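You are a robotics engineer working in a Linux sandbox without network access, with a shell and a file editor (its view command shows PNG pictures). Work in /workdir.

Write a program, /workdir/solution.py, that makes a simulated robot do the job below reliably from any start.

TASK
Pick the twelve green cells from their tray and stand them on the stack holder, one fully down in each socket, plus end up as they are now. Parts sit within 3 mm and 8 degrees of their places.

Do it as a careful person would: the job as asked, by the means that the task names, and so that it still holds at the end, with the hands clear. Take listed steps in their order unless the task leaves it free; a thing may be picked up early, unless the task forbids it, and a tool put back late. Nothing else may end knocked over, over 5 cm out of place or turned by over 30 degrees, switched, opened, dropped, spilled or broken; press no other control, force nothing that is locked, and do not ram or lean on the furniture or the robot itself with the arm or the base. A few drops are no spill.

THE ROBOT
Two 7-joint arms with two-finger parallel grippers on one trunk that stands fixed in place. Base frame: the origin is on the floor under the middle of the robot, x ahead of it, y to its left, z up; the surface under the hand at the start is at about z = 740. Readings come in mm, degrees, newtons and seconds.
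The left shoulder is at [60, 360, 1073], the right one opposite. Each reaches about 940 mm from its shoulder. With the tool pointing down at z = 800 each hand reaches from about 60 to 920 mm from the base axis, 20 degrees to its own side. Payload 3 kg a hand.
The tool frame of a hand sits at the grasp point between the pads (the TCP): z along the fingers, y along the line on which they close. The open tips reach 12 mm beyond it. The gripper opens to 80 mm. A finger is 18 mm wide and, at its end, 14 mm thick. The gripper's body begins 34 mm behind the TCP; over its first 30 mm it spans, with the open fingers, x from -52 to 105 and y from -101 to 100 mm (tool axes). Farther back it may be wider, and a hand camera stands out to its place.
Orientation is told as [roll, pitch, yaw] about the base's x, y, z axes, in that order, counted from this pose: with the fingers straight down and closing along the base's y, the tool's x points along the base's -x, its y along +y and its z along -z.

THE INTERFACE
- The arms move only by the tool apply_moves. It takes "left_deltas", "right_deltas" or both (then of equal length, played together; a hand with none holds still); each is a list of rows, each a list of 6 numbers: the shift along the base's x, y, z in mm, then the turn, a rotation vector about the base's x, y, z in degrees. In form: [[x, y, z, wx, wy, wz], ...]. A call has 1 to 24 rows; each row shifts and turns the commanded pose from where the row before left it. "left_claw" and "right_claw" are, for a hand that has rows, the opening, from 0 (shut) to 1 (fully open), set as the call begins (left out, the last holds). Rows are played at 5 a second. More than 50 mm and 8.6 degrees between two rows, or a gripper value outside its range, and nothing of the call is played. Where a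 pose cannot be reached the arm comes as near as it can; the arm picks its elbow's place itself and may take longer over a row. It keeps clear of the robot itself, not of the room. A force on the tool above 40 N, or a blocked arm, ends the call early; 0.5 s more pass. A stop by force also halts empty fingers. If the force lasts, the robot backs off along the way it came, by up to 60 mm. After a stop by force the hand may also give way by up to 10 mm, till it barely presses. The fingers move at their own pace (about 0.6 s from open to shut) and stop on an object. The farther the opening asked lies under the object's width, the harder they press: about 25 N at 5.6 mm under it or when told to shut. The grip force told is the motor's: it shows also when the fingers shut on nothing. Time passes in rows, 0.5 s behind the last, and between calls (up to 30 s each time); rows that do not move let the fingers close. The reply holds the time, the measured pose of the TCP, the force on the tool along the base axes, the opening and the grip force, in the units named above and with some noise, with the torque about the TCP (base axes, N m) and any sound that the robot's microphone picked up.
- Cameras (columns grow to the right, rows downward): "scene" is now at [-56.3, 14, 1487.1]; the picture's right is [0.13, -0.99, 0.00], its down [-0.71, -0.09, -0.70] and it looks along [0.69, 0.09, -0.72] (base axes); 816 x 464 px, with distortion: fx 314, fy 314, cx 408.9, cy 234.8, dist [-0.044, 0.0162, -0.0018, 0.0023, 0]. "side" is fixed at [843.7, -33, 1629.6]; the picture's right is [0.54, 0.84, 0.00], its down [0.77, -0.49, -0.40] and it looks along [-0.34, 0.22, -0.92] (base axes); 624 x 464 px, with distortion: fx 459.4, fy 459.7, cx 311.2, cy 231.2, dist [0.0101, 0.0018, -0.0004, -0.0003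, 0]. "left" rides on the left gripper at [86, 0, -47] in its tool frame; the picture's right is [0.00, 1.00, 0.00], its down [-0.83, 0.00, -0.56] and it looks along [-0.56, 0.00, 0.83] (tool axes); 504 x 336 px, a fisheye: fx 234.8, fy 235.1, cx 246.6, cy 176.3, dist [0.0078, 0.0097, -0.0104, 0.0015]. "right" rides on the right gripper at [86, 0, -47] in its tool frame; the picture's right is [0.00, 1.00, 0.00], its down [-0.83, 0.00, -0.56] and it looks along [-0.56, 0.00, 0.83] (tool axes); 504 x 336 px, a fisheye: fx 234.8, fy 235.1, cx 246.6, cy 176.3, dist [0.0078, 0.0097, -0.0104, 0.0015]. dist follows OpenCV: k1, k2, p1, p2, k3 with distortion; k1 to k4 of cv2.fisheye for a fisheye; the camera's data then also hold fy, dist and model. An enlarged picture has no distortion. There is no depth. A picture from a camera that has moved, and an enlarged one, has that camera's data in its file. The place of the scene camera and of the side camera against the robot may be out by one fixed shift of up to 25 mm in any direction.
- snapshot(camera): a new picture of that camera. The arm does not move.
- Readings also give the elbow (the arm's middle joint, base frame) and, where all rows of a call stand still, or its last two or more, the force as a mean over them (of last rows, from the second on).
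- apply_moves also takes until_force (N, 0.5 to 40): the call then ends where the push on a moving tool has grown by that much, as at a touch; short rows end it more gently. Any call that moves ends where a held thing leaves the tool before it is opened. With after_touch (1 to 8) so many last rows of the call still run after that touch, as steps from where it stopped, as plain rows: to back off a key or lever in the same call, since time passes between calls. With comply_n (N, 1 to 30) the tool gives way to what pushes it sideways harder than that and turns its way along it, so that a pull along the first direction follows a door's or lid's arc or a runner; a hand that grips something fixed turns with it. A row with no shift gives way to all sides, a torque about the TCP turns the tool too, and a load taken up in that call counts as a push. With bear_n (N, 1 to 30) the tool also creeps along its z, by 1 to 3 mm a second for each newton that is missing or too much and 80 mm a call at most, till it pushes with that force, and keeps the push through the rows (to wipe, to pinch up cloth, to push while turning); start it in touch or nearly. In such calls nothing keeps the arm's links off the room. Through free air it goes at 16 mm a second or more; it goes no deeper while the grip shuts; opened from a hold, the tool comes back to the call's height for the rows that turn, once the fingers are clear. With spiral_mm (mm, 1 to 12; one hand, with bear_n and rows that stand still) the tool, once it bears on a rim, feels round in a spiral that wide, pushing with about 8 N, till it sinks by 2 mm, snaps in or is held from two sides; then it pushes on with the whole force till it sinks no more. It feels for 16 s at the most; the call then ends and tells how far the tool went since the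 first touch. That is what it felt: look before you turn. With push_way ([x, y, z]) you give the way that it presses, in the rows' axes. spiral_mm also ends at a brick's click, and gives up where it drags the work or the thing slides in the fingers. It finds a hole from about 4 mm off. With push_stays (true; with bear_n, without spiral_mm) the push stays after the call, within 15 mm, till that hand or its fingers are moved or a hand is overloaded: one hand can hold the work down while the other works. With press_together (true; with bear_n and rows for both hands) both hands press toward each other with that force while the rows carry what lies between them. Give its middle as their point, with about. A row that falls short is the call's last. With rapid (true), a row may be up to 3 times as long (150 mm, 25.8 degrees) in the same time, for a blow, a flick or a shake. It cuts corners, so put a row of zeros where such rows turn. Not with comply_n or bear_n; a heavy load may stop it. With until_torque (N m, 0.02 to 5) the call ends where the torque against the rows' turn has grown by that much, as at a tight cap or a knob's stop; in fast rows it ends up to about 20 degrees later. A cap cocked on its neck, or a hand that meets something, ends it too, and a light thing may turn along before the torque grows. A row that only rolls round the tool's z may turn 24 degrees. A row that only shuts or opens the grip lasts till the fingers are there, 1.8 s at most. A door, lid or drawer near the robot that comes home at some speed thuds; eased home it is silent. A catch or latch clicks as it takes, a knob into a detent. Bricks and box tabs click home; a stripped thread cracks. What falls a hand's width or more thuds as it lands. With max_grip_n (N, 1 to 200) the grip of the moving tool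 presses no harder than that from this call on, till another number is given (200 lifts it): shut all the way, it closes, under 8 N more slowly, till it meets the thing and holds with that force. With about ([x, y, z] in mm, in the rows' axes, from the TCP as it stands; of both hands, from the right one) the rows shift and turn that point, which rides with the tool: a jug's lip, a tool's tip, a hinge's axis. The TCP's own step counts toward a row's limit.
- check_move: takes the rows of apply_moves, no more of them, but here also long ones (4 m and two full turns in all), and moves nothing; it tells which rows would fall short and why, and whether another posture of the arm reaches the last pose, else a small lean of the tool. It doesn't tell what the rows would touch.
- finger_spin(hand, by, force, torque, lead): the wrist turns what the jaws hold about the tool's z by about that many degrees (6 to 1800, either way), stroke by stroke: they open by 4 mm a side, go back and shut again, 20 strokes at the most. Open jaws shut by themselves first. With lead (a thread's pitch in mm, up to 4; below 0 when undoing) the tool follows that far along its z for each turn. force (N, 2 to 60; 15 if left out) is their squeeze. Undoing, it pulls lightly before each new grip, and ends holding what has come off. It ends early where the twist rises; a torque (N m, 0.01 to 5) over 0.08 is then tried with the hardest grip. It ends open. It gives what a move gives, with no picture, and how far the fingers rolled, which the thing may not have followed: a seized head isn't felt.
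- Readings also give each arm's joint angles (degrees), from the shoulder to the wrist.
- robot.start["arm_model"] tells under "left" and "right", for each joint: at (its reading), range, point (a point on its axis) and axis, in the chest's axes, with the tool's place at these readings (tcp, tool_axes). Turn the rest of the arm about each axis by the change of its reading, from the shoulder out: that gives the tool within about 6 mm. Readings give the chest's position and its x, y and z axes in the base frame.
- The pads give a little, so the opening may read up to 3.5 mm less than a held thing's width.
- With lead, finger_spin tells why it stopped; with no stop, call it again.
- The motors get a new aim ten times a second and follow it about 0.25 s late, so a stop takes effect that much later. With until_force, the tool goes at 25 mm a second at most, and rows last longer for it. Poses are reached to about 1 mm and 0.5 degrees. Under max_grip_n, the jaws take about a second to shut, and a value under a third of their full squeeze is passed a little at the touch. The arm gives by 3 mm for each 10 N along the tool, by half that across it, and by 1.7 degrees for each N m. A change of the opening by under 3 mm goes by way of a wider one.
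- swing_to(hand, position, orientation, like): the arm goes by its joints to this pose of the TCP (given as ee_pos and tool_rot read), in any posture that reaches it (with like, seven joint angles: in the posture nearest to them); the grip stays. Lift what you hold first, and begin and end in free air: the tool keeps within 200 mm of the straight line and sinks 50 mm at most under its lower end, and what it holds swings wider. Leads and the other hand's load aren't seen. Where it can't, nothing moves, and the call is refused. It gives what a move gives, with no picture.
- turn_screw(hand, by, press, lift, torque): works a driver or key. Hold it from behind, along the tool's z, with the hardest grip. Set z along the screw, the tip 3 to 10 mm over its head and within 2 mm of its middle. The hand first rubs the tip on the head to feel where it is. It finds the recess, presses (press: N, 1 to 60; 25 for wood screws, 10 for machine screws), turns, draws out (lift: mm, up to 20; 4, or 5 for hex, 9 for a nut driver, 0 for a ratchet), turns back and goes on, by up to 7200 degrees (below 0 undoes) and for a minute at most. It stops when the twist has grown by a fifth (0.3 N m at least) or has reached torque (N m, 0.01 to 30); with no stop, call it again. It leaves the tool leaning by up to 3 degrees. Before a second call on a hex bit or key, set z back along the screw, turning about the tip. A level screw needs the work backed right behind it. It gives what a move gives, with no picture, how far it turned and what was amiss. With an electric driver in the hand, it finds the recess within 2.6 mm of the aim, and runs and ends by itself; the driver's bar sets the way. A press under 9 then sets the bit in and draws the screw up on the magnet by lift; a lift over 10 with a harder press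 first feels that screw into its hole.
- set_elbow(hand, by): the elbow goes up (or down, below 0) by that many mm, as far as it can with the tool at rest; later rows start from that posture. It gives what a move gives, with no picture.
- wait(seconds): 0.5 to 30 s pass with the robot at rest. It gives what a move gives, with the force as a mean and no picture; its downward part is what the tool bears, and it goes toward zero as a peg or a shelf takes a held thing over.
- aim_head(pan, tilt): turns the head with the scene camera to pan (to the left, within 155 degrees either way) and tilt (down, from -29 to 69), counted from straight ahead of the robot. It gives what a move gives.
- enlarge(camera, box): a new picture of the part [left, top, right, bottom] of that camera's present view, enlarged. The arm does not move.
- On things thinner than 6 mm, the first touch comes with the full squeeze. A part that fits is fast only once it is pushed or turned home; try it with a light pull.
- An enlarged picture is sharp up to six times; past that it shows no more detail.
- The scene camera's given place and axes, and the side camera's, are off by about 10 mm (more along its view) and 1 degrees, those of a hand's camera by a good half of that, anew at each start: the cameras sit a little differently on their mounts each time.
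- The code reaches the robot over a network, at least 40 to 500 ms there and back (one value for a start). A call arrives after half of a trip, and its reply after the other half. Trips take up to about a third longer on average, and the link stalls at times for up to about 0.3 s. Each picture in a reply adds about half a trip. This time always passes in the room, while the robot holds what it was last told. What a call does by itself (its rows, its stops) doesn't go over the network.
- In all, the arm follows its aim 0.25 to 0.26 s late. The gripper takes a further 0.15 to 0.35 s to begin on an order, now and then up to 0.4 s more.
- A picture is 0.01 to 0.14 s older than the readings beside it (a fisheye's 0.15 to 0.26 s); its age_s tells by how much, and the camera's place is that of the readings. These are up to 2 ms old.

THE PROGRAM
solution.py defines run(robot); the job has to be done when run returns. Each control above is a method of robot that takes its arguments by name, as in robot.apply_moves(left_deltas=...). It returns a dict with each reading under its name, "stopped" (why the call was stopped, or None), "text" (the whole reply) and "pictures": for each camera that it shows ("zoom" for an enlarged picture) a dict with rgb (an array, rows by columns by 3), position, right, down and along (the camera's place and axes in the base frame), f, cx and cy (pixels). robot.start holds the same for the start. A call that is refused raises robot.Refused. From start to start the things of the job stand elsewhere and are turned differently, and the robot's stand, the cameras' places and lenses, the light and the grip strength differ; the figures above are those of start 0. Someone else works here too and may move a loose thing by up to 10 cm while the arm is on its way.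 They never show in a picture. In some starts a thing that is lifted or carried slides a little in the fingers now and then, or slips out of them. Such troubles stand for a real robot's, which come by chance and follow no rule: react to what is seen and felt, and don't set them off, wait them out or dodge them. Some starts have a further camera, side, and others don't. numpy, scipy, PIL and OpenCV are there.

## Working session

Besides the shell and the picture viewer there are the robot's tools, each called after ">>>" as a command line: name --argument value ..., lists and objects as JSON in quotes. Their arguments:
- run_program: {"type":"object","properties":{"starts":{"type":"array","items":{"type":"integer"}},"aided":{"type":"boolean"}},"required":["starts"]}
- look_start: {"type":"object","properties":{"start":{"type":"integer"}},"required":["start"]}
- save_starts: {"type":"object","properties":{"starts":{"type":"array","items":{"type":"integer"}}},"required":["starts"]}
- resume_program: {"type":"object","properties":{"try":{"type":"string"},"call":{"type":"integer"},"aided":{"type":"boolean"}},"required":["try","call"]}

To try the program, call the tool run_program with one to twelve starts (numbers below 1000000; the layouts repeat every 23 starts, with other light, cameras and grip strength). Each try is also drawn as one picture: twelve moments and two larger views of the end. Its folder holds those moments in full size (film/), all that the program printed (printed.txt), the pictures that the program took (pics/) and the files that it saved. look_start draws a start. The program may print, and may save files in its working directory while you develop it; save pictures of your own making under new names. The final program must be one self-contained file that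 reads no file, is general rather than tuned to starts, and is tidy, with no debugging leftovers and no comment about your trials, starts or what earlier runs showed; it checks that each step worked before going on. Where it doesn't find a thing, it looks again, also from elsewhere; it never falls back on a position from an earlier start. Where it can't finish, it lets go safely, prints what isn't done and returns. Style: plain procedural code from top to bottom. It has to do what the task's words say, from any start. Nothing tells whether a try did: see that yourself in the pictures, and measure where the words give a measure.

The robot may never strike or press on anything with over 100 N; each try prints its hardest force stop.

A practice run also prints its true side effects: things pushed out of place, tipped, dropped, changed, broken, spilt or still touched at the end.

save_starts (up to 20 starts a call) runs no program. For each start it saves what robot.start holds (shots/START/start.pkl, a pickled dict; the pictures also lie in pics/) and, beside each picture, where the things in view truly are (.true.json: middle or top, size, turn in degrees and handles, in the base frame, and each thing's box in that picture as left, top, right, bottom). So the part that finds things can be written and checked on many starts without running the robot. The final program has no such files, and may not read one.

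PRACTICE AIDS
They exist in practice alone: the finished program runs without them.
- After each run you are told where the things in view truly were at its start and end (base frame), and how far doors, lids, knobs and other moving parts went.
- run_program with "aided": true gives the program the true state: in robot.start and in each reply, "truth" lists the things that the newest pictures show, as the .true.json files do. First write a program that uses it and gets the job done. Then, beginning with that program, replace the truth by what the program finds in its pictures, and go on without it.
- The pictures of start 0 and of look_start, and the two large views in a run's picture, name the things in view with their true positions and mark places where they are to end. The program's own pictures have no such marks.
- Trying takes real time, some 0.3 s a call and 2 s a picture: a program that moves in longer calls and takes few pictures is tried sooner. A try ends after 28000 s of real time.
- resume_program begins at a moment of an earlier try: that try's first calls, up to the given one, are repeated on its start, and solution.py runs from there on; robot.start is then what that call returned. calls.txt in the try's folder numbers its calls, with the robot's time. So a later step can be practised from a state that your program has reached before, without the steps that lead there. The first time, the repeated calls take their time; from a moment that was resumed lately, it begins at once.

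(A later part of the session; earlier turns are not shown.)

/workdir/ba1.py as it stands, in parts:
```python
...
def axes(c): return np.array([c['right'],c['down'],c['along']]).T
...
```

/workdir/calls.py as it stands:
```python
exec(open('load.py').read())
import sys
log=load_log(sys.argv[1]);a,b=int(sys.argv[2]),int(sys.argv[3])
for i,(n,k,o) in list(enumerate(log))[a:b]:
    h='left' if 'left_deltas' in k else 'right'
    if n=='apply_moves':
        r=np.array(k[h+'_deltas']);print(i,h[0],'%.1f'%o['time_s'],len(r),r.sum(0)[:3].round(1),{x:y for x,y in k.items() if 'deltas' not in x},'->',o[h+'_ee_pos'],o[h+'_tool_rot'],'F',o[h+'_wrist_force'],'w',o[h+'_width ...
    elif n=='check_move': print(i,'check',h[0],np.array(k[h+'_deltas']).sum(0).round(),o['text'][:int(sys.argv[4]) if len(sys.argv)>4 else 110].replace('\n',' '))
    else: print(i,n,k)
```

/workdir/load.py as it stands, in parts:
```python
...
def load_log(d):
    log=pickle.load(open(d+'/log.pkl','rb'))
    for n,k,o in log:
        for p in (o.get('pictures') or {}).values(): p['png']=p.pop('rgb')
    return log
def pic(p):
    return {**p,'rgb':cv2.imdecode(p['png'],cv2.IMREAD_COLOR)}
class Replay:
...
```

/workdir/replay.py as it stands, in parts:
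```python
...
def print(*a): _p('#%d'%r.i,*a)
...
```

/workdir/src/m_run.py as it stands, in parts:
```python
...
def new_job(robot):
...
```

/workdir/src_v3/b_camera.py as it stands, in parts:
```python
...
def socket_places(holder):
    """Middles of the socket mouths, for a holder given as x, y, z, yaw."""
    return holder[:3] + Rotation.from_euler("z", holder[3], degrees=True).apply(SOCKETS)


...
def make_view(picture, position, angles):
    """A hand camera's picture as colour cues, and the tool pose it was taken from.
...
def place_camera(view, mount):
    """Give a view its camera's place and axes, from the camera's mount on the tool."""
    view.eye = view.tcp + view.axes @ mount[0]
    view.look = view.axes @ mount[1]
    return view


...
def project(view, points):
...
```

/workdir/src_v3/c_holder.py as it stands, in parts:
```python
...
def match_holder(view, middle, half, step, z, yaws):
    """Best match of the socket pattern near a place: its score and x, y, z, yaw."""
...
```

>>> run_program --starts '[58,61,76,57,59,65,66,67]' --aided true

```text
start 58: the program ran to its end; ended at 889 s after 514 calls; force stops 0; side effects: none; picture: runs/018_start58/film.png
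truly, at the start (base frame, mm): battery cell middle [489.0, 110.0, 772.0], turned 122.0 degrees; battery cell middle [818.0, 93.0, 772.0], turned -29.0 degrees; battery cell middle [674.0, 280.0, 772.0], turned -154.0 degrees; battery cell middle [509.0, 6.0, 772.0], turned 23.0 degrees; battery cell middle [810.0, -68.0, 772.0], turned -177.0 degrees; battery cell middle [537.0, -97.0, 772.0], turned 150.0 degrees; battery cell middle [569.0, 116.0, 772.0], turned -58.0 degrees; battery cell middle [532.0, -38.0, 772.0], turned -168.0 degrees; battery cell middle [558.0, 185.0, 772.0], turned -87.0 degrees; battery cell middle [468.0, 152.0, 772.0], turned -56.0 degrees; battery cell middle [815.0, 234.0, 772.0], turned -74.0 degrees; battery cell middle [739.0, 255.0, 772.0], turned -173.0 degrees; suction cup middle [718.0, -319.0, 770.0], turned -90.0 degrees; suction cup middle [718.0, -420.0, 830.0], turned -90.0 degrees; suction cup middle [718.0, -441.0, 830.0], turned -90.0 degrees; retaining plate middle [718.0, -479.0, 838.0], turned -90.0 degrees
truly, at the end (base frame, mm): battery cell middle [688.0, -134.0, 788.0], turned 144.0 degrees; battery cell middle [670.0, -83.0, 788.0], turned -178.0 degrees; battery cell middle [706.0, -103.0, 788.0], turned -156.0 degrees; battery cell middle [670.0, -103.0, 788.0], turned 27.0 degrees; battery cell middle [706.0, -83.0, 788.0], turned -148.0 degrees; battery cell middle [670.0, -144.0, 788.0], turned 151.0 degrees; battery cell middle [688.0, -155.0, 788.0], turned -59.0 degrees; battery cell middle [670.0, -124.0, 788.0], turned 144.0 degrees; battery cell middle [688.0, -113.0, 788.0], turned -84.0 degrees; battery cell middle [688.0, -93.0, 788.0], turned -59.0 degrees; battery cell middle [706.0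, -144.0, 788.0], turned -82.0 degrees; battery cell middle [706.0, -124.0, 788.0], turned -178.0 degrees; suction cup middle [718.0, -537.0, 830.0], turned -90.0 degrees; torn suction cup middle [718.0, -517.0, 830.0], turned -90.0 degrees; retaining plate middle [718.0, -479.0, 838.0], turned -90.0 degrees; suction cup middle [718.0, -441.0, 830.0], turned -90.0 degrees
calls 515 real s 1388 cpu 44

start 61: the program ran to its end; ended at 753 s after 440 calls; force stops 0; side effects: none; picture: runs/018_start61/film.png
truly, at the start (base frame, mm): battery cell middle [539.0, 31.0, 772.0], turned 142.0 degrees; battery cell middle [505.0, -26.0, 772.0], turned 106.0 degrees; battery cell middle [830.0, 0.0, 772.0], turned 117.0 degrees; battery cell middle [816.0, -174.0, 772.0], turned 25.0 degrees; battery cell middle [515.0, -101.0, 772.0], turned 163.0 degrees; battery cell middle [581.0, -217.0, 772.0], turned -157.0 degrees; battery cell middle [501.0, -192.0, 772.0], turned 130.0 degrees; battery cell middle [603.0, 93.0, 772.0], turned -138.0 degrees; battery cell middle [874.0, -187.0, 772.0], turned -75.0 degrees; battery cell middle [704.0, -75.0, 776.0], turned -27.0 degrees; battery cell middle [665.0, 112.0, 772.0], turned -88.0 degrees; battery cell middle [580.0, -152.0, 772.0], turned 84.0 degrees; suction cup middle [718.0, -570.0, 830.0], turned -90.0 degrees; suction cup middle [718.0, -469.0, 770.0], turned -90.0 degrees; suction cup middle [718.0, -591.0, 830.0], turned -90.0 degrees; cell tray middle [688.0, -59.0, 752.0], turned -90.0 degrees
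truly, at the end (base frame, mm): battery cell middle [688.0, -243.0, 788.0], turned 138.0 degrees; battery cell middle [688.0, -264.0, 788.0], turned 116.0 degrees; battery cell middle [706.0, -233.0, 788.0], turned -103.0 degrees; battery cell middle [670.0, -274.0, 788.0], turned 22.0 degrees; battery cell middle [688.0, -284.0, 788.0], turned 163.0 degrees; battery cell middle [670.0, -294.0, 788.0], turned -152.0 degrees; battery cell middle [688.0, -305.0, 788.0], turned 129.0 degrees; battery cell middle [706.0, -295.0, 788.0], turned -136.0 degrees; battery cell middle [706.0, -253.0, 788.0], turned -113.0 degrees; battery cell middle [670.0, -233.0, 788.0], turned -28.0 degrees; battery cell middle [706.0, -274.0, 788.0], turned -85.0 degrees; battery cell middle [670.0, -253.0, 788.0], turned 87.0 degrees; suction cup middle [718.0, -570.0, 830.0], turned -90.0 degrees; suction cup middle [718.0, -591.0, 830.0], turned -90.0 degrees; retaining plate middle [718.0, -629.0, 838.0], turned -90.0 degrees; torn suction cup middle [718.0, -667.0, 830.0], turned -90.0 degrees
calls 441 real s 1240 cpu 39

start 76: the program ran to its end; ended at 955 s after 477 calls; force stops 0; side effects: none; picture: runs/018_start76/film.png
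truly, at the start (base frame, mm): battery cell middle [456.0, 74.0, 772.0], turned 171.0 degrees; battery cell middle [904.0, 47.0, 772.0], turned 65.0 degrees; battery cell middle [555.0, -60.0, 772.0], turned 143.0 degrees; battery cell middle [724.0, 156.0, 772.0], turned -176.0 degrees; battery cell middle [516.0, 20.0, 772.0], turned -83.0 degrees; battery cell middle [542.0, 180.0, 772.0], turned -68.0 degrees; battery cell middle [862.0, -211.0, 772.0], turned 115.0 degrees; battery cell middle [549.0, -275.0, 772.0], turned 101.0 degrees; battery cell middle [805.0, -143.0, 772.0], turned -60.0 degrees; battery cell middle [774.0, 31.0, 772.0], turned -31.0 degrees; battery cell middle [756.0, -148.0, 772.0], turned 5.0 degrees; battery cell middle [542.0, -171.0, 772.0], turned 84.0 degrees; suction cup middle [718.0, -419.0, 770.0], turned -90.0 degrees; suction cup middle [718.0, -520.0, 830.0], turned -90.0 degrees; cell tray middle [692.0, 9.0, 752.0], turned -91.0 degrees; suction cup middle [718.0, -541.0, 830.0], turned -90.0 degrees
truly, at the end (base frame, mm): battery cell middle [706.0, -224.0, 788.0], turned 175.0 degrees; battery cell middle [688.0, -234.0, 788.0], turned 132.0 degrees; battery cell middle [688.0, -255.0, 788.0], turned 176.0 degrees; battery cell middle [688.0, -214.0, 788.0], turned 162.0 degrees; battery cell middle [688.0, -193.0, 788.0], turned -83.0 degrees; battery cell middle [706.0, -203.0, 788.0], turned -65.0 degrees; battery cell middle [706.0, -183.0, 788.0], turned 29.0 degrees; battery cell middle [670.0, -203.0, 788.0], turned 101.0 degrees; battery cell middle [670.0, -224.0, 788.0], turned -56.0 degrees; battery cell middle [706.0, -244.0, 788.0], turned -35.0 degrees; battery cell middle [670.0, -245.0,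 788.0], turned 8.0 degrees; battery cell middle [670.0, -183.0, 788.0], turned 82.0 degrees; retaining plate middle [718.0, -579.0, 838.0], turned -90.0 degrees; suction cup middle [718.0, -541.0, 830.0], turned -90.0 degrees; suction cup middle [718.0, -520.0, 830.0], turned -90.0 degrees; torn suction cup middle [718.0, -617.0, 830.0], turned -90.0 degrees
calls 478 real s 1301 cpu 45

start 57: the program ran to its end; ended at 2388 s after 1425 calls; force stops 0; side effects: group cell on the floor; picture: runs/018_start57/film.png
truly, at the start (base frame, mm): battery cell middle [912.0, -240.0, 772.0], turned -68.0 degrees; battery cell middle [743.0, 97.0, 772.0], turned -159.0 degrees; battery cell middle [789.0, 29.0, 772.0], turned -50.0 degrees; battery cell middle [845.0, -137.0, 772.0], turned 169.0 degrees; battery cell middle [491.0, -43.0, 772.0], turned 31.0 degrees; battery cell middle [489.0, -217.0, 772.0], turned -141.0 degrees; battery cell middle [549.0, -170.0, 772.0], turned -150.0 degrees; battery cell middle [686.0, 106.0, 772.0], turned 156.0 degrees; battery cell middle [518.0, -93.0, 772.0], turned 54.0 degrees; battery cell middle [645.0, -184.0, 772.0], turned -45.0 degrees; battery cell middle [837.0, -182.0, 772.0], turned -123.0 degrees; battery cell middle [565.0, -248.0, 772.0], turned 83.0 degrees; suction cup middle [718.0, -570.0, 830.0], turned -90.0 degrees; suction cup middle [718.0, -469.0, 770.0], turned -90.0 degrees; suction cup middle [718.0, -591.0, 830.0], turned -90.0 degrees; retaining plate middle [718.0, -629.0, 838.0], turned -90.0 degrees
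truly, at the end (base frame, mm): battery cell middle [706.0, -254.0, 788.0], turned 13.0 degrees; battery cell middle [688.0, -284.0, 788.0], turned -126.0 degrees; battery cell middle [688.0, -243.0, 788.0], turned -45.0 degrees; battery cell middle [706.0, -274.0, 788.0], turned -7.0 degrees; battery cell middle [688.0, -304.0, 788.0], turned 35.0 degrees; battery cell middle [-73.0, -304.0, 9.0], turned -79.0 degrees; battery cell middle [670.0, -254.0, 788.0], turned -151.0 degrees; battery cell middle [688.0, -263.0, 788.0], turned 158.0 degrees; battery cell middle [670.0, -233.0, 788.0], turned 45.0 degrees; battery cell middle [670.0, -294.0, 788.0], turned -41.0 degrees; battery cell middle [706.0, -294.0, 788.0], turned 14.0 degrees; battery cell middle [670.0, -274.0, 788.0], turned 81.0 degrees; suction cup middle [718.0, -570.0, 830.0], turned -90.0 degrees; suction cup middle [718.0, -591.0, 830.0], turned -90.0 degrees; retaining plate middle [718.0, -629.0, 838.0], turned -90.0 degrees; torn suction cup middle [718.0, -667.0, 830.0], turned -90.0 degrees
calls 1426 real s 3178 cpu 259

start 59: the program ran to its end; ended at 1553 s after 877 calls; force stops 0; side effects: none; picture: runs/018_start59/film.png
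truly, at the start (base frame, mm): battery cell middle [894.0, -201.0, 772.0], turned -173.0 degrees; battery cell middle [595.0, -122.0, 772.0], turned -24.0 degrees; battery cell middle [556.0, 30.0, 772.0], turned -63.0 degrees; battery cell middle [614.0, -200.0, 772.0], turned 168.0 degrees; battery cell middle [678.0, 182.0, 772.0], turned -122.0 degrees; battery cell middle [892.0, -40.0, 772.0], turned 145.0 degrees; battery cell middle [827.0, -154.0, 772.0], turned 122.0 degrees; battery cell middle [636.0, -160.0, 772.0], turned 27.0 degrees; battery cell middle [667.0, 130.0, 772.0], turned 71.0 degrees; battery cell middle [645.0, 12.0, 772.0], turned -9.0 degrees; battery cell middle [610.0, 141.0, 772.0], turned -33.0 degrees; battery cell middle [541.0, 99.0, 772.0], turned 104.0 degrees; cell tray middle [738.0, -9.0, 752.0], turned -90.0 degrees
truly, at the end (base frame, mm): battery cell middle [1084.0, -470.0, 749.0], turned 175.0 degrees; battery cell middle [720.0, -204.0, 788.0], turned 99.0 degrees; battery cell middle [738.0, -255.0, 788.0], turned -47.0 degrees; battery cell middle [720.0, -225.0, 788.0], turned 172.0 degrees; battery cell middle [756.0, -244.0, 788.0], turned -147.0 degrees; battery cell middle [756.0, -204.0, 788.0], turned 144.0 degrees; battery cell middle [756.0, -224.0, 788.0], turned -65.0 degrees; battery cell middle [720.0, -244.0, 788.0], turned 7.0 degrees; battery cell middle [738.0, -234.0, 788.0], turned -122.0 degrees; battery cell middle [720.0, -183.0, 788.0], turned -12.0 degrees; battery cell middle [738.0, -214.0, 788.0], turned -35.0 degrees; battery cell middle [738.0, -194.0, 788.0], turned 114.0 degrees; retaining plate middle [768.0, -579.0, 838.0], turned -90.0 degrees; suction cup middle [768.0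, -541.0, 830.0], turned -90.0 degrees; suction cup middle [768.0, -520.0, 830.0], turned -90.0 degrees; torn suction cup middle [768.0, -617.0, 830.0], turned -90.0 degrees
calls 878 real s 2233 cpu 116

start 65: the program ran to its end; ended at 2486 s after 1365 calls; force stops 0; side effects: none; picture: runs/018_start65/film.png
truly, at the start (base frame, mm): battery cell middle [527.0, -111.0, 772.0], turned -141.0 degrees; battery cell middle [509.0, -252.0, 772.0], turned 27.0 degrees; battery cell middle [829.0, -24.0, 772.0], turned -34.0 degrees; battery cell middle [522.0, -153.0, 772.0], turned -101.0 degrees; battery cell middle [814.0, -223.0, 772.0], turned -5.0 degrees; battery cell middle [455.0, -187.0, 772.0], turned 75.0 degrees; battery cell middle [512.0, -20.0, 772.0], turned 142.0 degrees; battery cell middle [776.0, -138.0, 772.0], turned 10.0 degrees; battery cell middle [632.0, 97.0, 772.0], turned -96.0 degrees; battery cell middle [562.0, -319.0, 772.0], turned 56.0 degrees; battery cell middle [700.0, 122.0, 772.0], turned 106.0 degrees; battery cell middle [569.0, -185.0, 772.0], turned -132.0 degrees; suction cup middle [718.0, -570.0, 830.0], turned -90.0 degrees; suction cup middle [718.0, -469.0, 770.0], turned -90.0 degrees; suction cup middle [718.0, -591.0, 830.0], turned -90.0 degrees; retaining plate middle [718.0, -629.0, 838.0], turned -90.0 degrees
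truly, at the end (base frame, mm): battery cell middle [688.0, -284.0, 788.0], turned -139.0 degrees; battery cell middle [1016.0, 33.0, 749.0], turned 63.0 degrees; battery cell middle [706.0, -294.0, 788.0], turned 143.0 degrees; battery cell middle [688.0, -305.0, 788.0], turned -146.0 degrees; battery cell middle [670.0, -294.0, 788.0], turned -4.0 degrees; battery cell middle [688.0, -264.0, 788.0], turned 69.0 degrees; battery cell middle [688.0, -243.0, 788.0], turned 145.0 degrees; battery cell middle [670.0, -233.0, 788.0], turned 13.0 degrees; battery cell middle [928.0, -93.0, 749.0], turned -131.0 degrees; battery cell middle [670.0, -274.0, 788.0], turned 52.0 degrees; battery cell middle [706.0, -274.0, 788.0], turned 103.0 degrees; battery cell middle [670.0, -254.0, 788.0], turned -125.0 degrees; suction cup middle [718.0, -570.0, 830.0], turned -90.0 degrees; suction cup middle [718.0, -591.0, 830.0], turned -90.0 degrees; retaining plate middle [718.0, -629.0, 838.0], turned -90.0 degrees; torn suction cup middle [718.0, -667.0, 830.0], turned -90.0 degrees
calls 1366 real s 3223 cpu 340

start 66: the program ran to its end; ended at 835 s after 453 calls; force stops 0; side effects: none; picture: runs/018_start66/film.png
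truly, at the start (base frame, mm): battery cell middle [885.0, -128.0, 772.0], turned -123.0 degrees; battery cell middle [453.0, -20.0, 772.0], turned -94.0 degrees; battery cell middle [565.0, 78.0, 772.0], turned 69.0 degrees; battery cell middle [771.0, 151.0, 772.0], turned 57.0 degrees; battery cell middle [542.0, -166.0, 772.0], turned 161.0 degrees; battery cell middle [553.0, -205.0, 772.0], turned 3.0 degrees; battery cell middle [543.0, 131.0, 772.0], turned 88.0 degrees; battery cell middle [597.0, 140.0, 772.0], turned -82.0 degrees; battery cell middle [736.0, 72.0, 776.0], turned -153.0 degrees; battery cell middle [606.0, -184.0, 772.0], turned 93.0 degrees; battery cell middle [808.0, -84.0, 772.0], turned -169.0 degrees; battery cell middle [781.0, -130.0, 772.0], turned -174.0 degrees; suction cup middle [718.0, -419.0, 770.0], turned -90.0 degrees; suction cup middle [718.0, -520.0, 830.0], turned -90.0 degrees; cell tray middle [688.0, -9.0, 752.0], turned -90.0 degrees; suction cup middle [718.0, -541.0, 830.0], turned -90.0 degrees
truly, at the end (base frame, mm): battery cell middle [885.0, -128.0, 772.0], turned -123.0 degrees; battery cell middle [453.0, -20.0, 772.0], turned -94.0 degrees; battery cell middle [565.0, 78.0, 772.0], turned 69.0 degrees; battery cell middle [498.0, 379.0, 772.0], turned 121.0 degrees; battery cell middle [542.0, -166.0, 772.0], turned 161.0 degrees; battery cell middle [553.0, -205.0, 772.0], turned 3.0 degrees; battery cell middle [543.0, 131.0, 772.0], turned 88.0 degrees; battery cell middle [597.0, 140.0, 772.0], turned -82.0 degrees; battery cell middle [340.0, 140.0, 772.0], turned 56.0 degrees; battery cell middle [606.0, -184.0, 772.0], turned 93.0 degrees; battery cell middle [808.0, -84.0, 772.0],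 turned -169.0 degrees; battery cell middle [781.0, -130.0, 772.0], turned -174.0 degrees; retaining plate middle [718.0, -579.0, 838.0], turned -90.0 degrees; suction cup middle [718.0, -541.0, 830.0], turned -90.0 degrees; suction cup middle [718.0, -520.0, 830.0], turned -90.0 degrees; torn suction cup middle [718.0, -617.0, 830.0], turned -90.0 degrees
calls 454 real s 1486 cpu 190

start 67: the program ran to its end; ended at 1236 s after 635 calls; force stops 0; side effects: none; picture: runs/018_start67/film.png
truly, at the start (base frame, mm): battery cell middle [708.0, 207.0, 772.0], turned 109.0 degrees; battery cell middle [552.0, 89.0, 772.0], turned 1.0 degrees; battery cell middle [556.0, -61.0, 772.0], turned 124.0 degrees; battery cell middle [797.0, -187.0, 772.0], turned 91.0 degrees; battery cell middle [860.0, -19.0, 772.0], turned -92.0 degrees; battery cell middle [531.0, -223.0, 772.0], turned 60.0 degrees; battery cell middle [887.0, -127.0, 772.0], turned -139.0 degrees; battery cell middle [685.0, 158.0, 772.0], turned 48.0 degrees; battery cell middle [501.0, -65.0, 772.0], turned 69.0 degrees; battery cell middle [583.0, -19.0, 772.0], turned -27.0 degrees; battery cell middle [872.0, 60.0, 772.0], turned 21.0 degrees; battery cell middle [625.0, 133.0, 772.0], turned 165.0 degrees; suction cup middle [718.0, -419.0, 770.0], turned -90.0 degrees; cell tray middle [688.0, -9.0, 752.0], turned -90.0 degrees; suction cup middle [718.0, -520.0, 830.0], turned -90.0 degrees; suction cup middle [718.0, -541.0, 830.0], turned -90.0 degrees
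truly, at the end (base frame, mm): battery cell middle [706.0, -245.0, 788.0], turned 100.0 degrees; battery cell middle [688.0, -214.0, 788.0], turned 0.0 degrees; battery cell middle [688.0, -255.0, 788.0], turned -111.0 degrees; battery cell middle [670.0, -244.0, 788.0], turned 88.0 degrees; battery cell middle [706.0, -183.0, 788.0], turned 111.0 degrees; battery cell middle [670.0, -224.0, 788.0], turned 63.0 degrees; battery cell middle [706.0, -204.0, 788.0], turned 155.0 degrees; battery cell middle [706.0, -224.0, 788.0], turned 25.0 degrees; battery cell middle [670.0, -183.0, 788.0], turned 65.0 degrees; battery cell middle [670.0, -203.0, 788.0], turned -25.0 degrees; battery cell middle [688.0, -234.0, 788.0], turned 128.0 degrees; battery cell middle [688.0, -194.0, 788.0], turned 163.0 degrees; retaining plate middle [718.0, -579.0, 838.0], turned -90.0 degrees; suction cup middle [718.0, -541.0, 830.0], turned -90.0 degrees; suction cup middle [718.0, -520.0, 830.0], turned -90.0 degrees; torn suction cup middle [718.0, -617.0, 830.0], turned -90.0 degrees
calls 636 real s 1666 cpu 65
```

```bash
cd /workdir && cat runs/018_start66/dev.txt | cut -c1-220 | head -150; ls runs/018_start66 runs/018_start66/pics | head -40
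```

```text
#11 calibrated right 3 [84.09 -0.53 -1.56] [ 687.86 -218.79  730.99   -0.01] 1.0
#39 cells 11 lying 1 t 89.2
#39 search 1
#60 study [565.2  77.6 766.7] [ 0.01 -0.01  1.  ] 0.52 [array([ 0.38, -0.05,  0.98]), array([ 0.29, -0.12,  0.12], dtype=float32)]
#60 not taken left (array([565.,  77., 799.]), array([ 0., -0.,  1.]))
#69 study [597.3 139.6 769.1] [ 0.01 -0.    1.  ] 0.5 [array([0.66, 0.05, 0.  ]), array([0.25, 0.06, 0.14], dtype=float32)]
#69 not taken left (array([598., 140., 802.]), array([ 0., -0.,  1.]))
#78 study [595.8 140.  769.8] [-0.02  0.    1.  ] 0.55 [array([0.37, 1.01, 0.68]), array([0.22, 0.1 , 0.14], dtype=float32)]
#78 not taken left (array([595., 140., 802.]), array([-0.,  0.,  1.]))
#78 search 1
#93 study [597.5 139.9 768.3] [-0.  0.  1.] 0.74 [array([1.05, 0.01, 0.98]), array([ 0.25, -0.07,  0.1 ], dtype=float32)]
#93 not taken left (array([597., 140., 801.]), array([-0.,  0.,  1.]))
#102 study [564.   77.7 769.1] [-0.01  0.    1.  ] 0.76 [array([0.98, 0.89, 0.87]), array([0.2 , 0.32, 0.11], dtype=float32)]
#102 not taken left (array([564.,  78., 802.]), array([-0.,  0.,  1.]))
#111 study [601.1 111.4 787.2] [-0.05 -0.56  0.82] 0.07 [array([0.81, 0.69, 0.19]), array([ 0.  , -0.05, -0.18], dtype=float32)]
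#111 not taken left None
#120 study [564.3  77.7 769.3] [-0.02  0.01  1.  ] 0.69 [array([0.9 , 0.85, 0.91]), array([ 0.24, -0.04,  0.06], dtype=float32)]
#120 not taken left (array([564.,  78., 802.]), array([-0.,  0.,  1.]))
#129 study [746.  74. 787.] [-0.36 -0.07 -0.93] 0.25 [array([0.28, 0.18, 0.4 ], dtype=float32), array([0.48, 0.14, 0.18])]
#129 not taken left None
#138 study [721.4  59.4 787.7] [-0.43 -0.37  0.82] 0.15 [array([-0.14,  0.4 ,  0.56]), array([0.07, 0.4 , 0.4 ], dtype=float32)]
#138 not taken left None
#147 study [771.7 150.7 767.9] [0.   0.01 1.  ] 0.61 [array([0.63, 0.68, 0.87]), array([0.17, 0.11, 0.36], dtype=float32)]
#151 take left stand [771.8 151.  800.4] fit [-0.3 -0.4  0.3] 0.7 [  0.   0. -16.] 0.0
#155   spot 130.0
#158 held [-0.2 -0.  -8. ] change [-0.3 -0.3 -0.1] [-0.3  0.2 -0. ] 0.9
#161 put stand [ 500.  -260.   733.5] [  0.   0. -55.] off by [ 1.2  0.7 34.9]
#162   spot 130.0
#165 held [-0.5 -0.3 -8.1] change [ 0.1  0.1 -0.1] [-0.  0.  0.] 0.91
#168 put stand [ 420.  -300.   733.5] [   0.    0. -196.] off by [-0.4 -1.1 34.9]
#169   spot 130.0
#172 held [-0.5 -0.3 -8.2] change [ 0.2 -0.  -0.1] [0.2 0.1 0. ] 0.89
#175 put stand [700.  320.  733.5] [   0.    0. -139.] off by [ 1.7  0.6 35.4]
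#176   spot 130.0
#179 held [-0.3 -0.3 -8.3] change [ 0.1 -0.   0. ] [ 0. -0. -0.] 0.91
#182 put stand [620.  360.  733.5] [  0.   0. -45.] off by [-1.  -1.1 35.1]
#183   spot 130.0
#186 held [-0.1 -0.3 -8.3] change [-0.1  0.   0. ] [-0.2  0.1  0. ] 0.89
#189 put stand [500.  380.  733.5] [ 0.  0. 48.] off by [-1.7 -1.1 35. ]
#189   not done stopped in row 1 (left hand): the force on the tool changed by as much as was asked; the commanded pose now lies on the row's line, as far along as the tool got 17.5 [498. 379. 793.   0.   0.  47.]
#205 study [843.5 163.1 780.2] [ 0.55 -0.79  0.28] 0.0 [array([0.4 , 0.03, 0.  ]), array([ 0.06,  0.  , -0.  ])]
#205 not taken left None
#205 search 2
#228 study [742.4  69.  749.4] [0.5  0.12 0.86] 0.06 [array([0.33, 0.63, 0.39]), array([0., 0., 0.], dtype=float32)]
#228 not taken left None
#237 study [724.7  74.3 785.1] [ 0.44 -0.15 -0.88] 0.3 [array([0.4, 0.4, 0.3], dtype=float32), array([0.48, 0.  , 0.57])]
#237 not taken left None
#246 study [734.8  70.8 772.6] [0.05 0.03 1.  ] 0.56 [array([1.03, 0.82, 1.02]), array([-0.01, -0.  ,  0.37], dtype=float32)]
#250 take left stand [736.3  71.6 805.1] fit [-0.1 -0.  -0.2] 0.54 [  0.   0. -23.] 0.0
#254   spot 130.0
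#258 held [-0.7  0.  -8.1] change [-0.5 -0.3  0.1] [ 1.4 -0.  -0. ] 0.91
#261 put stand [ 520.  -260.   733.5] [ -0.  -0. -53.] off by [-0.4 -0.4 34.9]
#262   spot 130.0
#265 held [-1.1 -0.3 -8. ] change [ 0.5 -0.  -0.3] [0.3 0.  0. ] 0.91
#268 put stand [ 420.  -320.   733.5] [   0.    0. -107.] off by [ 0.3 -0.7 35.1]
#269   spot 130.0
#272 held [-0.7 -0.4 -8.3] change [-0.3  0.1  0.1] [-0.1  0.1 -0. ] 0.9
#275 put stand [360.  300.  733.5] [   0.    0. -146.] off by [-0.4  0.6 34.9]
#276   spot 130.0
#279 held [-1.  -0.3 -8.2] change [ 0.1  0.  -0.2] [0.6 0.2 0. ] 0.9
#282 put stand [400.  220.  733.5] [   0.    1. -202.] off by [-0.2  0.7 34.9]
#283   spot 130.0
#286 held [-0.9 -0.3 -8.3] change [ 0.2  0.  -0.1] [ 0.4 -0.   0. ] 0.9
#289 put stand [340.  140.  733.5] [   0.    1. -173.] off by [-0.3  1.1 35.1]
#289   not done stopped in row 1 (left hand): the force on the tool changed by as much as was asked; the commanded pose now lies on the row's line, as far along as the tool got 17.4 [ 341.  141.  793.    1.    1. -173.]
#304 study [564.4  77.2 769.5] [ 0.01 -0.    1.  ] 0.56 [array([ 1.02, -0.12,  0.  ]), array([0.3 , 0.03, 0.09], dtype=float32)]
#304 not taken left (array([565.,  77., 802.]), array([ 0., -0.,  1.]))
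#306 unwound left [  2. -16.  -2. 148.  -1.  49.   0.] [ 480.   359.6 1000.6   -0.2   -0.1    0.1] None
#315 study [564.7  77.3 768.8] [0. 0. 1.] 0.62 [array([1.03, 0.8 , 0.8 ]), array([0.23, 0.13, 0.1 ], dtype=float32)]
#315 not taken left (array([565.,  77., 801.]), array([0., 0., 1.]))
#324 study [597.2 140.1 768.4] [-0.03  0.02  1.  ] 0.48 [array([0.25, 1.13, 0.02]), array([0.24, 0.08, 0.13], dtype=float32)]
#324 not taken left None
#324 search 2
#338 study [ 645.7 -214.2  730.7] [-0.63 -0.02  0.78] 0.25 [array([0.63, 0.81, 0.68]), array([0.4 , 0.05, 0.  ], dtype=float32)]
#338 not taken right None
#340 unwound right [ -8. -17.   8. 148.   3.  48.  -3.] [ 480.1 -360.4 1000.5    0.1   -0.3    0. ] None
#351 study [ 903.4 -119.3  717.6] [0.32 0.01 0.95] 0.17 [array([ 0.23,  0.18, -0.07]), array([-0.  ,  0.4 , -0.05], dtype=float32)]
#351 not taken right None
#361 study [598.  140.1 767.7] [0. 0. 1.] 0.67 [array([1.04, 0.84, 0.83]), array([0.22, 0.08, 0.11], dtype=float32)]
#361 not taken left (array([598., 140., 800.]), array([0., 0., 1.]))
#370 study [586.1  71.  720.5] [ 0.46  0.34 -0.82] 0.1 [array([-0.  ,  0.03,  0.01], dtype=float32), array([0.56, 0.44, 0.49])]
#370 not taken left None
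#379 study [596.3 140.5 769.7] [-0.01  0.01  1.  ] 0.66 [array([0.85, 0.99, 0.84]), array([0.17, 0.28, 0.12], dtype=float32)]
#379 not taken left (array([596., 141., 802.]), array([-0.,  0.,  1.]))
#388 study [625.4 126.  729.3] [-0.48 -0.02  0.88] 0.1 [array([0.5 , 0.5 , 0.32]), array([ 0.08, -0.  , -0.01], dtype=float32)]
#388 not taken left None
#397 study [597.6 140.1 768.2] [-0.01  0.    1.  ] 0.71 [array([1.01, 0.72, 0.89]), array([0.26, 0.1 , 0.1 ], dtype=float32)]
#397 not taken left (array([597., 140., 801.]), array([-0.,  0.,  1.]))
#406 study [563.1  73.3 761.1] [ 0.15  0.26 -0.96] 0.34 [array([ 0.2 , -0.02,  0.4 ], dtype=float32), array([-0.46, -0.03,  0.57])]
#406 not taken left None
#415 study [564.4  77.8 769. ] [-0.01  0.01  1.  ] 0.7 [array([1.01, 0.84, 0.88]), array([ 0.21, -0.05,  0.09], dtype=float32)]
#415 not taken left (array([564.,  78., 801.]), array([-0.,  0.,  1.]))
#424 study [564.5  77.3 768.8] [-0.01  0.    1.  ] 0.54 [array([0.57, 0.09, 0.95]), array([ 0.22, -0.15,  0.12], dtype=float32)]
#424 not taken left (array([564.,  77., 801.]), array([-0.,  0.,  1.]))
#433 study [617.6 156.3 755.8] [-0.57 -0.48 -0.66] 0.0 [array([ 0.  , -0.02,  0.4 ], dtype=float32), array([0.21, 0.59, 0.13])]
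#433 not taken left None
#442 study [564.4  77.4 768.7] [-0.02  0.02  1.  ] 0.49 [array([0.45, 0.95, 0.  ]), array([0.16, 0.04, 0.09], dtype=float32)]
#442 not taken left None
#451 study [597.9 139.9 768.5] [-0.  0.  1.] 0.65 [array([1.04, 0.66, 0.6 ]), array([0.22, 0.03, 0.13], dtype=float32)]
#451 not taken left (array([598., 140., 801.]), array([-0.,  0.,  1.]))
#453 Not done: 12 of the sockets are empty.
runs/018_start66:
calls.txt
dev.txt
film
film.png
job.pkl
log.pkl
pics
printed.txt
solution.py

runs/018_start66/pics:
000_left.json
000_left.png
000_right.json
000_right.png
000_scene.json
000_scene.png
000_side.json
000_side.png
004_zoom.json
004_zoom.png
006_zoom.json
006_zoom.png
009_zoom.json
009_zoom.png
011_zoom.json
011_zoom.png
014_zoom.json
014_zoom.png
021_zoom.json
021_zoom.png
025_zoom.json
025_zoom.png
027_zoom.json
027_zoom.png
031_right.json
031_right.png
034_right.json
034_right.png
```

View /workdir/runs/018_start66/film.png

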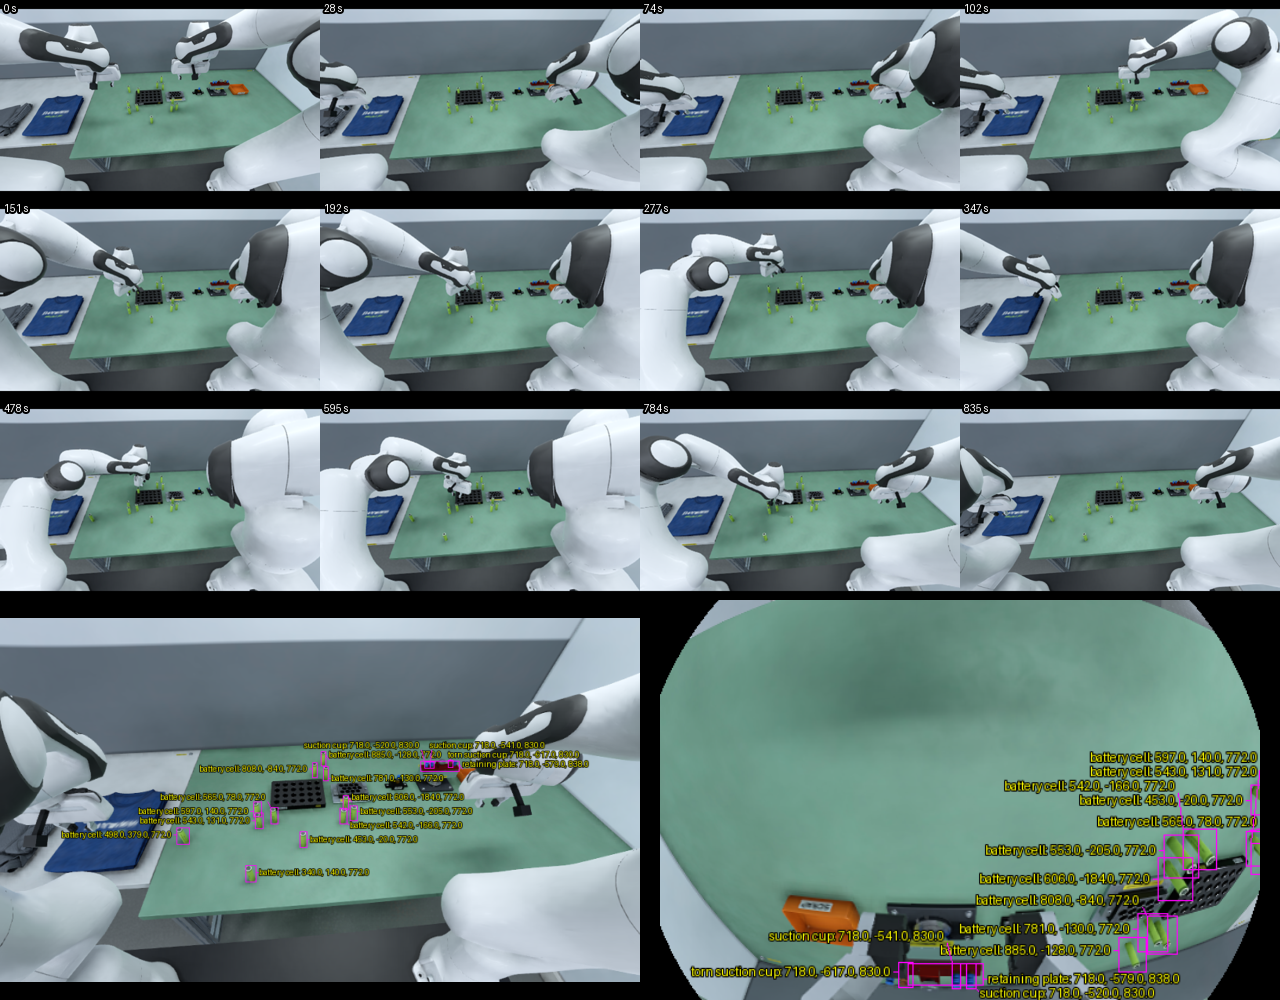

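```bash
cd /workdir && cat load.py replay.py | head -80; python3 calls.py runs/018_start66 0 22 160
```

```text
import glob,pickle,json,numpy as np
np.set_printoptions(suppress=True,precision=2,linewidth=170)
exec(''.join(open(f).read() for f in sorted(glob.glob('/workdir/src/[a-y]_*.py'))))
def start_view(st,h):
    c=st['pictures'][h];v=make_view(c,st[h+'_ee_pos'],st[h+'_tool_rot'])
    m=(v.axes.T@(c['position']-v.tcp),v.axes.T@np.array([c['right'],c['down'],c['along']]).T)
    return place_camera(v,m),m
def truth(s):
    th={}
    for f in glob.glob(f'/workdir/shots/{s}/pics/*.true.json'):
        for t in json.load(open(f))['things']: th[(t['name'],tuple(t['centre']))]=t
    return list(th.values())
def overlay(rgb,v,cells,col=(255,0,0),k=1):
    im=cv2.resize(np.ascontiguousarray(rgb),None,fx=k,fy=k,interpolation=cv2.INTER_CUBIC) if k!=1 else rgb.copy()
    for c in cells:
        for u in project(v,outline_of(v,c)[0]):
            if abs(u).max()<3000: cv2.circle(im,tuple(((u+.5)*k-.5).round().astype(int).tolist()),1,col,-1)
    return im
import re,os
def load_log(d):
    log=pickle.load(open(d+'/log.pkl','rb'))
    for n,k,o in log:
        for p in (o.get('pictures') or {}).values(): p['png']=p.pop('rgb')
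    return log
def pic(p):
    return {**p,'rgb':cv2.imdecode(p['png'],cv2.IMREAD_COLOR)}
class Replay:
    "feeds the logged replies to the program"
    class Refused(Exception):pass
    def __init__(s,log): s.log=log;s.i=0;s.start=s.dec(log[0][2])
    def dec(s,o):
        o=dict(o)
        if o.get('pictures'):o['pictures']={k:pic(p) for k,p in o['pictures'].items()}
        return o
    def __getattr__(s,name):
        def f(**kw):
            s.i+=1
            if s.i>=len(s.log) or s.log[s.i][0]!=name: raise StopIteration((s.i,name))
            return s.dec(s.log[s.i][2])
        return f
def run_setup(d):
    "mounts and holder of a run"
    f=d+'/job.pkl'
    if os.path.exists(f): return pickle.load(open(f,'rb'))[:2]
def views_of(d,kinds=('snapshot',),log=None):
    log=log or load_log(d);mount,H=run_setup(d);st=log[0][2]
    for i,(n,k,o) in enumerate(log):
        if 'left_ee_pos' in o: st=o
        if n in kinds:
            h=k['camera'];p=pic(list(o['pictures'].values())[0])
            v=place_camera(make_view(p,st[h+'_ee_pos'],st[h+'_tool_rot']),mount[h]);v.rgb=p['rgb'];v.i=i;v.truth=o.get('truth');v.width=st[h+'_width'];v.H=H
            yield v
def crop(v,P,r=30,k=3,img=None):
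    u=project(v,np.asarray(P,float)).round().astype(int);img=v.rgb if img is None else img
    im=np.pad(img,((r,r),(r,r),(0,0)))[max(u[1],0):max(u[1],0)+2*r,max(u[0],0):max(u[0],0)+2*r]
    im=cv2.resize(im,None,fx=k,fy=k,interpolation=cv2.INTER_CUBIC);cv2.circle(im,(r*k+1,r*k+1),2,(255,0,0),-1);return im
def entries(runs,kind='snapshot',only=None):
    for r in runs:
        for e in pickle.load(open('/workdir/sets/%s.pkl'%r,'rb')):
            if e['n']==kind and (only is None or only(e)): yield e
def view_of(e):
    p=pic(e['p']);v=place_camera(make_view(p,e['pos'],e['rot']),e['mount']);v.rgb=p['rgb'];v.e=e
    return v
def true_cells(e):
    out=[]
    for t in e['truth']:
        c=np.array(t['centre'])
        if t['tilt']<5: out.append(make_cell(c+[0,0,32.7]))
        elif t['tilt']>175: out.append(make_cell(c-[0,0,32.5],-UP))
        else: out.append(make_cell(c+32.5*heading(t['yaw']+90),heading(t['yaw']+90)))
    return out
def occluded(v,c,cells):
    "top hidden by another cell"
    o=[k for k in cells if k is not c and np.linalg.norm(k.top-v.eye)<np.linalg.norm(c.top-v.eye) and k.top[2]>c.top[2]+8]
    return bool(o) and sample(v,outline_mask(v,o,2),c.top+9*circle_ways(UP,8),0).max()>.5
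"""python3 replay.py rundir : feed the logged replies to the present code"""
import sys
exec(open('load.py').read())
r=Replay(load_log(sys.argv[1]));_p=print
def print(*a): _p('#%d'%r.i,*a)
0 start {}
1 l 3.7 11 [-94.8 318.6 -44.1] {} -> [400.0, 538.5, 1001.1] [0.0, 0.0, 0.0] F [-0.8, 0.2, -0.2] w 80.1 
2 r 6.4 10 [134.8  39.3 -94.8] {'right_claw': 0.425} -> [676.6, -202.0, 940.7] [-0.1, 0.0, -56.7] F [0.7, 0.6, 0.3] w 34.5 
3 enlarge {'camera': 'right', 'box': [190, 75, 306, 191]}
4 r 10.3 14 [ 47.2  -4.4 -82.9] {'right_claw': 0.425} -> [723.3, -208.7, 856.6] [-0.2, 22.1, 13.0] F [-0.3, 0.1, 0.1] w 34.5 
5 enlarge {'camera': 'right', 'box': [165, 75, 330, 239]}
6 r 13.0 8 [-68.  -15.8  -4.6] {'right_claw': 0.425} -> [656.0, -224.2, 853.1] [0.1, 0.0, 13.1] F [1.0, 1.0, -0.1] w 34.5 
7 enlarge {'camera': 'right', 'box': [166, 116, 324, 273]}
8 r 17.6 17 [27.6 22.  24. ] {'right_claw': 0.425} -> [683.5, -201.0, 876.0] [0.2, 0.0, 103.2] F [-0.4, 0.1, -1.0] w 34.5 
9 enlarge {'camera': 'right', 'box': [161, 48, 322, 209]}
10 r 21.7 15 [-16.7 -14.2   2.3] {'right_claw': 0.425} -> [665.8, -215.7, 879.3] [-0.2, 22.0, -177.1] F [-0.6, -1.0, -0.8] w 34.5 
11 enlarge {'camera': 'right', 'box': [171, 99, 319, 246]}
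12 r 27.8 24 [-246.7 -300.4   76.3] {} -> [418.7, -516.2, 956.2] [0.1, 1.6, 14.0] F [-0.4, -0.2, -0.2] w 34.5 
13 r 29.3 4 [-20.6 -25.    6.4] {} -> [397.7, -540.5, 961.5] [0.0, -0.2, 0.0] F [0.4, -0.3, -0.4] w 34.5 
14 l 35.0 24 [ 217.3 -599.2 -128.3] {'left_claw': 0.425} -> [618.6, -61.2, 873.3] [-0.1, 17.7, -169.9] F [0.2, -0.1, 0.0] w 33.5 
15 l 37.3 8 [  54.3 -149.8  -32.1] {'left_claw': 0.425} -> [674.1, -211.2, 841.1] [-0.1, 22.0, 147.5] F [-0.7, -0.2, 0.9] w 33.5 
16 enlarge {'camera': 'left', 'box': [173, 106, 316, 250]}
17 l 43.2 24 [-96.8  17.3  26.3] {'left_claw': 0.425} -> [576.8, -193.5, 867.7] [0.1, -5.1, -52.4] F [-1.0, 0.2, 0.2] w 33.5 
18 l 45.5 8 [-24.2   4.3   6.6] {'left_claw': 0.425} -> [553.9, -189.6, 874.7] [-0.1, -12.0, -12.5] F [-0.9, -0.8, 0.7] w 33.5 
19 enlarge {'camera': 'left', 'box': [200, 151, 297, 249]}
20 l 48.1 7 [21.8 75.7  1.9] {'left_claw': 0.425} -> [574.3, -114.0, 876.3] [0.3, -20.1, -42.6] F [0.3, -0.2, -0.1] w 33.5 
21 enlarge {'camera': 'left', 'box': [197, 136, 293, 232]}
```

```bash
cd /workdir && grep -h calibrated runs/01[4-8]_*/dev.txt | awk '{print $3,$4,$NF}' | sort | uniq -c | sort -k2,3 | head -60; grep -H "calibrated .* 3 " runs/01[1-8]_*/dev.txt | awk '$1 ~ /#(8|9|10|11|12|13)$/' | head -40
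```

```text
      1 left 3 0.84
      1 left 3 0.85
      1 left 3 0.88
      1 left 3 0.9
      1 left 3 0.94
      1 left 3 0.99
      3 left 3 0.95
      5 left 3 0.97
      5 left 3 0.98
     30 left 3 1.0
      1 right 3 1.0
      1 right 4 1.0
      4 right 4 0.99
      1 right 5 0.94
      2 right 5 0.95
      7 right 5 0.98
      7 right 5 0.99
      7 right 5 1.0
      8 right 5 0.96
     12 right 5 0.97
runs/018_start66/dev.txt:#11 calibrated right 3 [84.09 -0.53 -1.56] [ 687.86 -218.79  730.99   -0.01] 1.0
```

```bash
cd /workdir && cat > t23.py <<'E'
import sys
exec(open('load.py').read())
d=sys.argv[1]
log=load_log(d)
r=Replay(log)
job=new_job(r)
print('mount0',job.mount['right'])
for h,view in job.lens.items():
    print(h,match_holder(view, view.eye - 150 * view.axes[:, 0], 360, 2.0, 770, np.arange(0, 360, 10)))
score,holder=max((match_holder(view, view.eye - 150 * view.axes[:, 0], 360, 2.0, 770, np.arange(0, 360, 10)) for view in job.lens.values()),key=lambda a:a[0])
st=log[0][2];ims=[];views=[]
for i,(n,k,o) in enumerate(log[:12]):
    if 'left_ee_pos' in o: st=o
    if n=='enlarge':
        h=k['camera'];p=pic(o['pictures']['zoom'])
        v=place_camera(make_view(p,st[h+'_ee_pos'],st[h+'_tool_rot']),job.mount[h])
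        s,v.holder=match_holder(v,holder,90,1.0,770,holder[3]+np.arange(-6,7,3))
        print(i,round(s,2),v.holder, st[h+'_tool_rot'],p['rgb'].shape,p['rgb'].mean())
        im=p['rgb'].copy()
        for u in project(v,socket_places(v.holder)): cv2.circle(im,tuple(u.round().astype(int).tolist()),4,(255,0,0),-1)
        ims.append(cv2.resize(im,(400,400)));views.append((s,v))
cv2.imwrite('/tmp/m.png',np.hstack(ims)[...,::-1])
pickle.dump((views,job.mount['right'],holder),open('/tmp/v.pkl','wb'))
E
python3 t23.py runs/018_start66
```

```text
mount0 (array([ 86.1,   0.9, -48.1]), array([[ 0.  , -0.83, -0.56],
       [ 1.  ,  0.  ,  0.  ],
       [-0.  , -0.56,  0.83]]))
left (np.float64(0.43433415499743133), array([849. , -27.1, 770. , 230. ]))
right (np.float64(0.8768461136120127), array([ 686.4, -214.4,  770. ,    0. ]))
3 0.81 [ 690.4 -216.4  770.     0. ] [-0.1, 0.0, -56.7] (504, 504, 3) 121.34126984126983
5 0.42 [ 688.4 -216.4  770.     0. ] [-0.2, 22.1, 13.0] (504, 504, 3) 113.03022906693542
7 0.8 [ 689.4 -215.4  770.     0. ] [0.1, 0.0, 13.1] (504, 504, 3) 102.0166406840514
9 0.79 [ 685.4 -219.4  770.     0. ] [0.2, 0.0, 103.2] (504, 504, 3) 115.4330737696313
11 0.42 [ 686.4 -222.4  770.     0. ] [-0.2, 22.0, -177.1] (504, 504, 3) 115.08391728605022
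```

View /tmp/m.png

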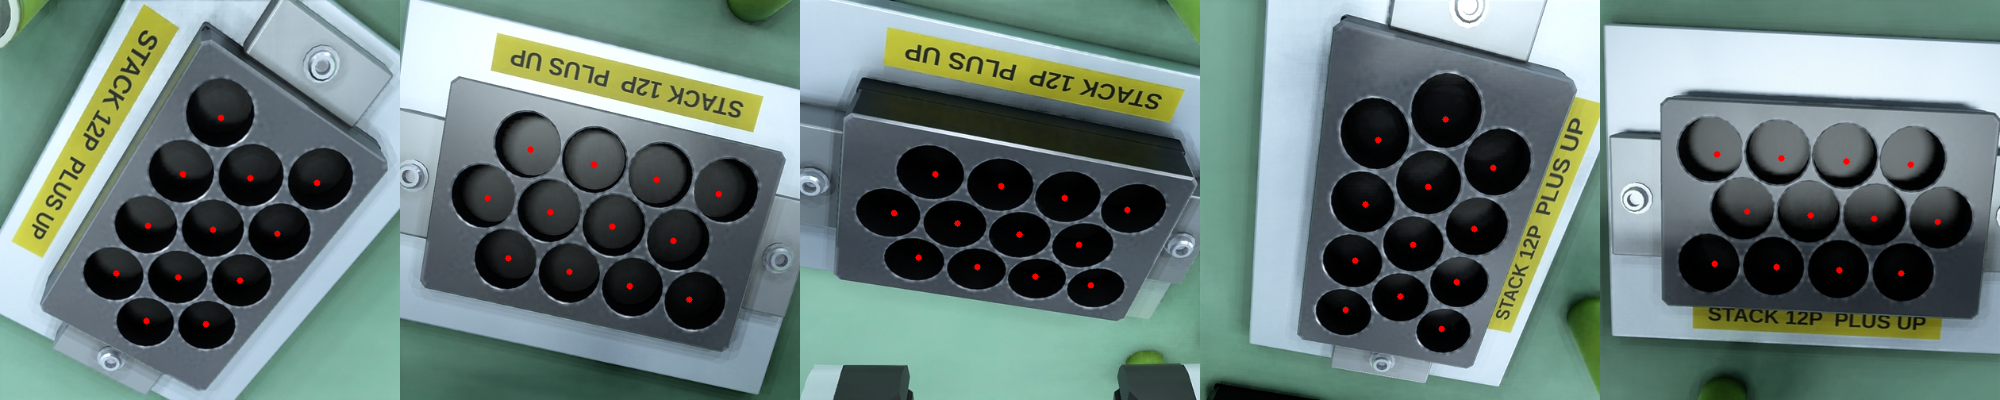

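```bash
cd /workdir && cat mkset.py; ls -la sets; nproc; free -g; du -sh runs; df -h . | tail -1
```

```text
"""python3 mkset.py 012 ... : collects snapshots with truth into /tmp/set_NNN.pkl"""
exec(open('load.py').read())
import sys
for r in sys.argv[1:]:
    out=[]
    for d in sorted(glob.glob('/workdir/runs/%s_*'%r)):
        log=load_log(d);mount,H=run_setup(d);st=log[0][2]
        for i,(n,k,o) in enumerate(log):
            if 'left_ee_pos' in o: st=o
            if n in('snapshot','enlarge'):
                h=k['camera'];p=list(o['pictures'].values())[0]
                out.append(dict(d=d.split('/')[-1],i=i,n=n,h=h,p=p,pos=st[h+'_ee_pos'],rot=st[h+'_tool_rot'],w=st[h+'_width'],mount=mount[h],H=H,truth=[t for t in (o.get('truth') or []) if t['name']=='battery cell']))
    pickle.dump(out,open('/workdir/sets/%s.pkl'%r,'wb'));print(r,len(out),sum(e['n']=='snapshot' for e in out))
total 2042944
drwxr-xr-x  2 agent agent      4096 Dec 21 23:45 .
drwxr-xr-x 10 agent agent      4096 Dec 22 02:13 ..
-rw-r--r--  1 agent agent 110221183 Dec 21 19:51 011.pkl
-rw-r--r--  1 agent agent 321295417 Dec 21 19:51 012.pkl
-rw-r--r--  1 agent agent 574482813 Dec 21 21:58 014.pkl
-rw-r--r--  1 agent agent 794727752 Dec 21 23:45 015.pkl
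-rw-r--r--  1 agent agent 291205541 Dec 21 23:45 016.pkl
2
               total        used        free      shared  buff/cache   available
Mem:               3           0           3           0           0           3
Swap:              0           0           0
6.9G	runs
/dev/vda        252G   11G   71G  13% /
```

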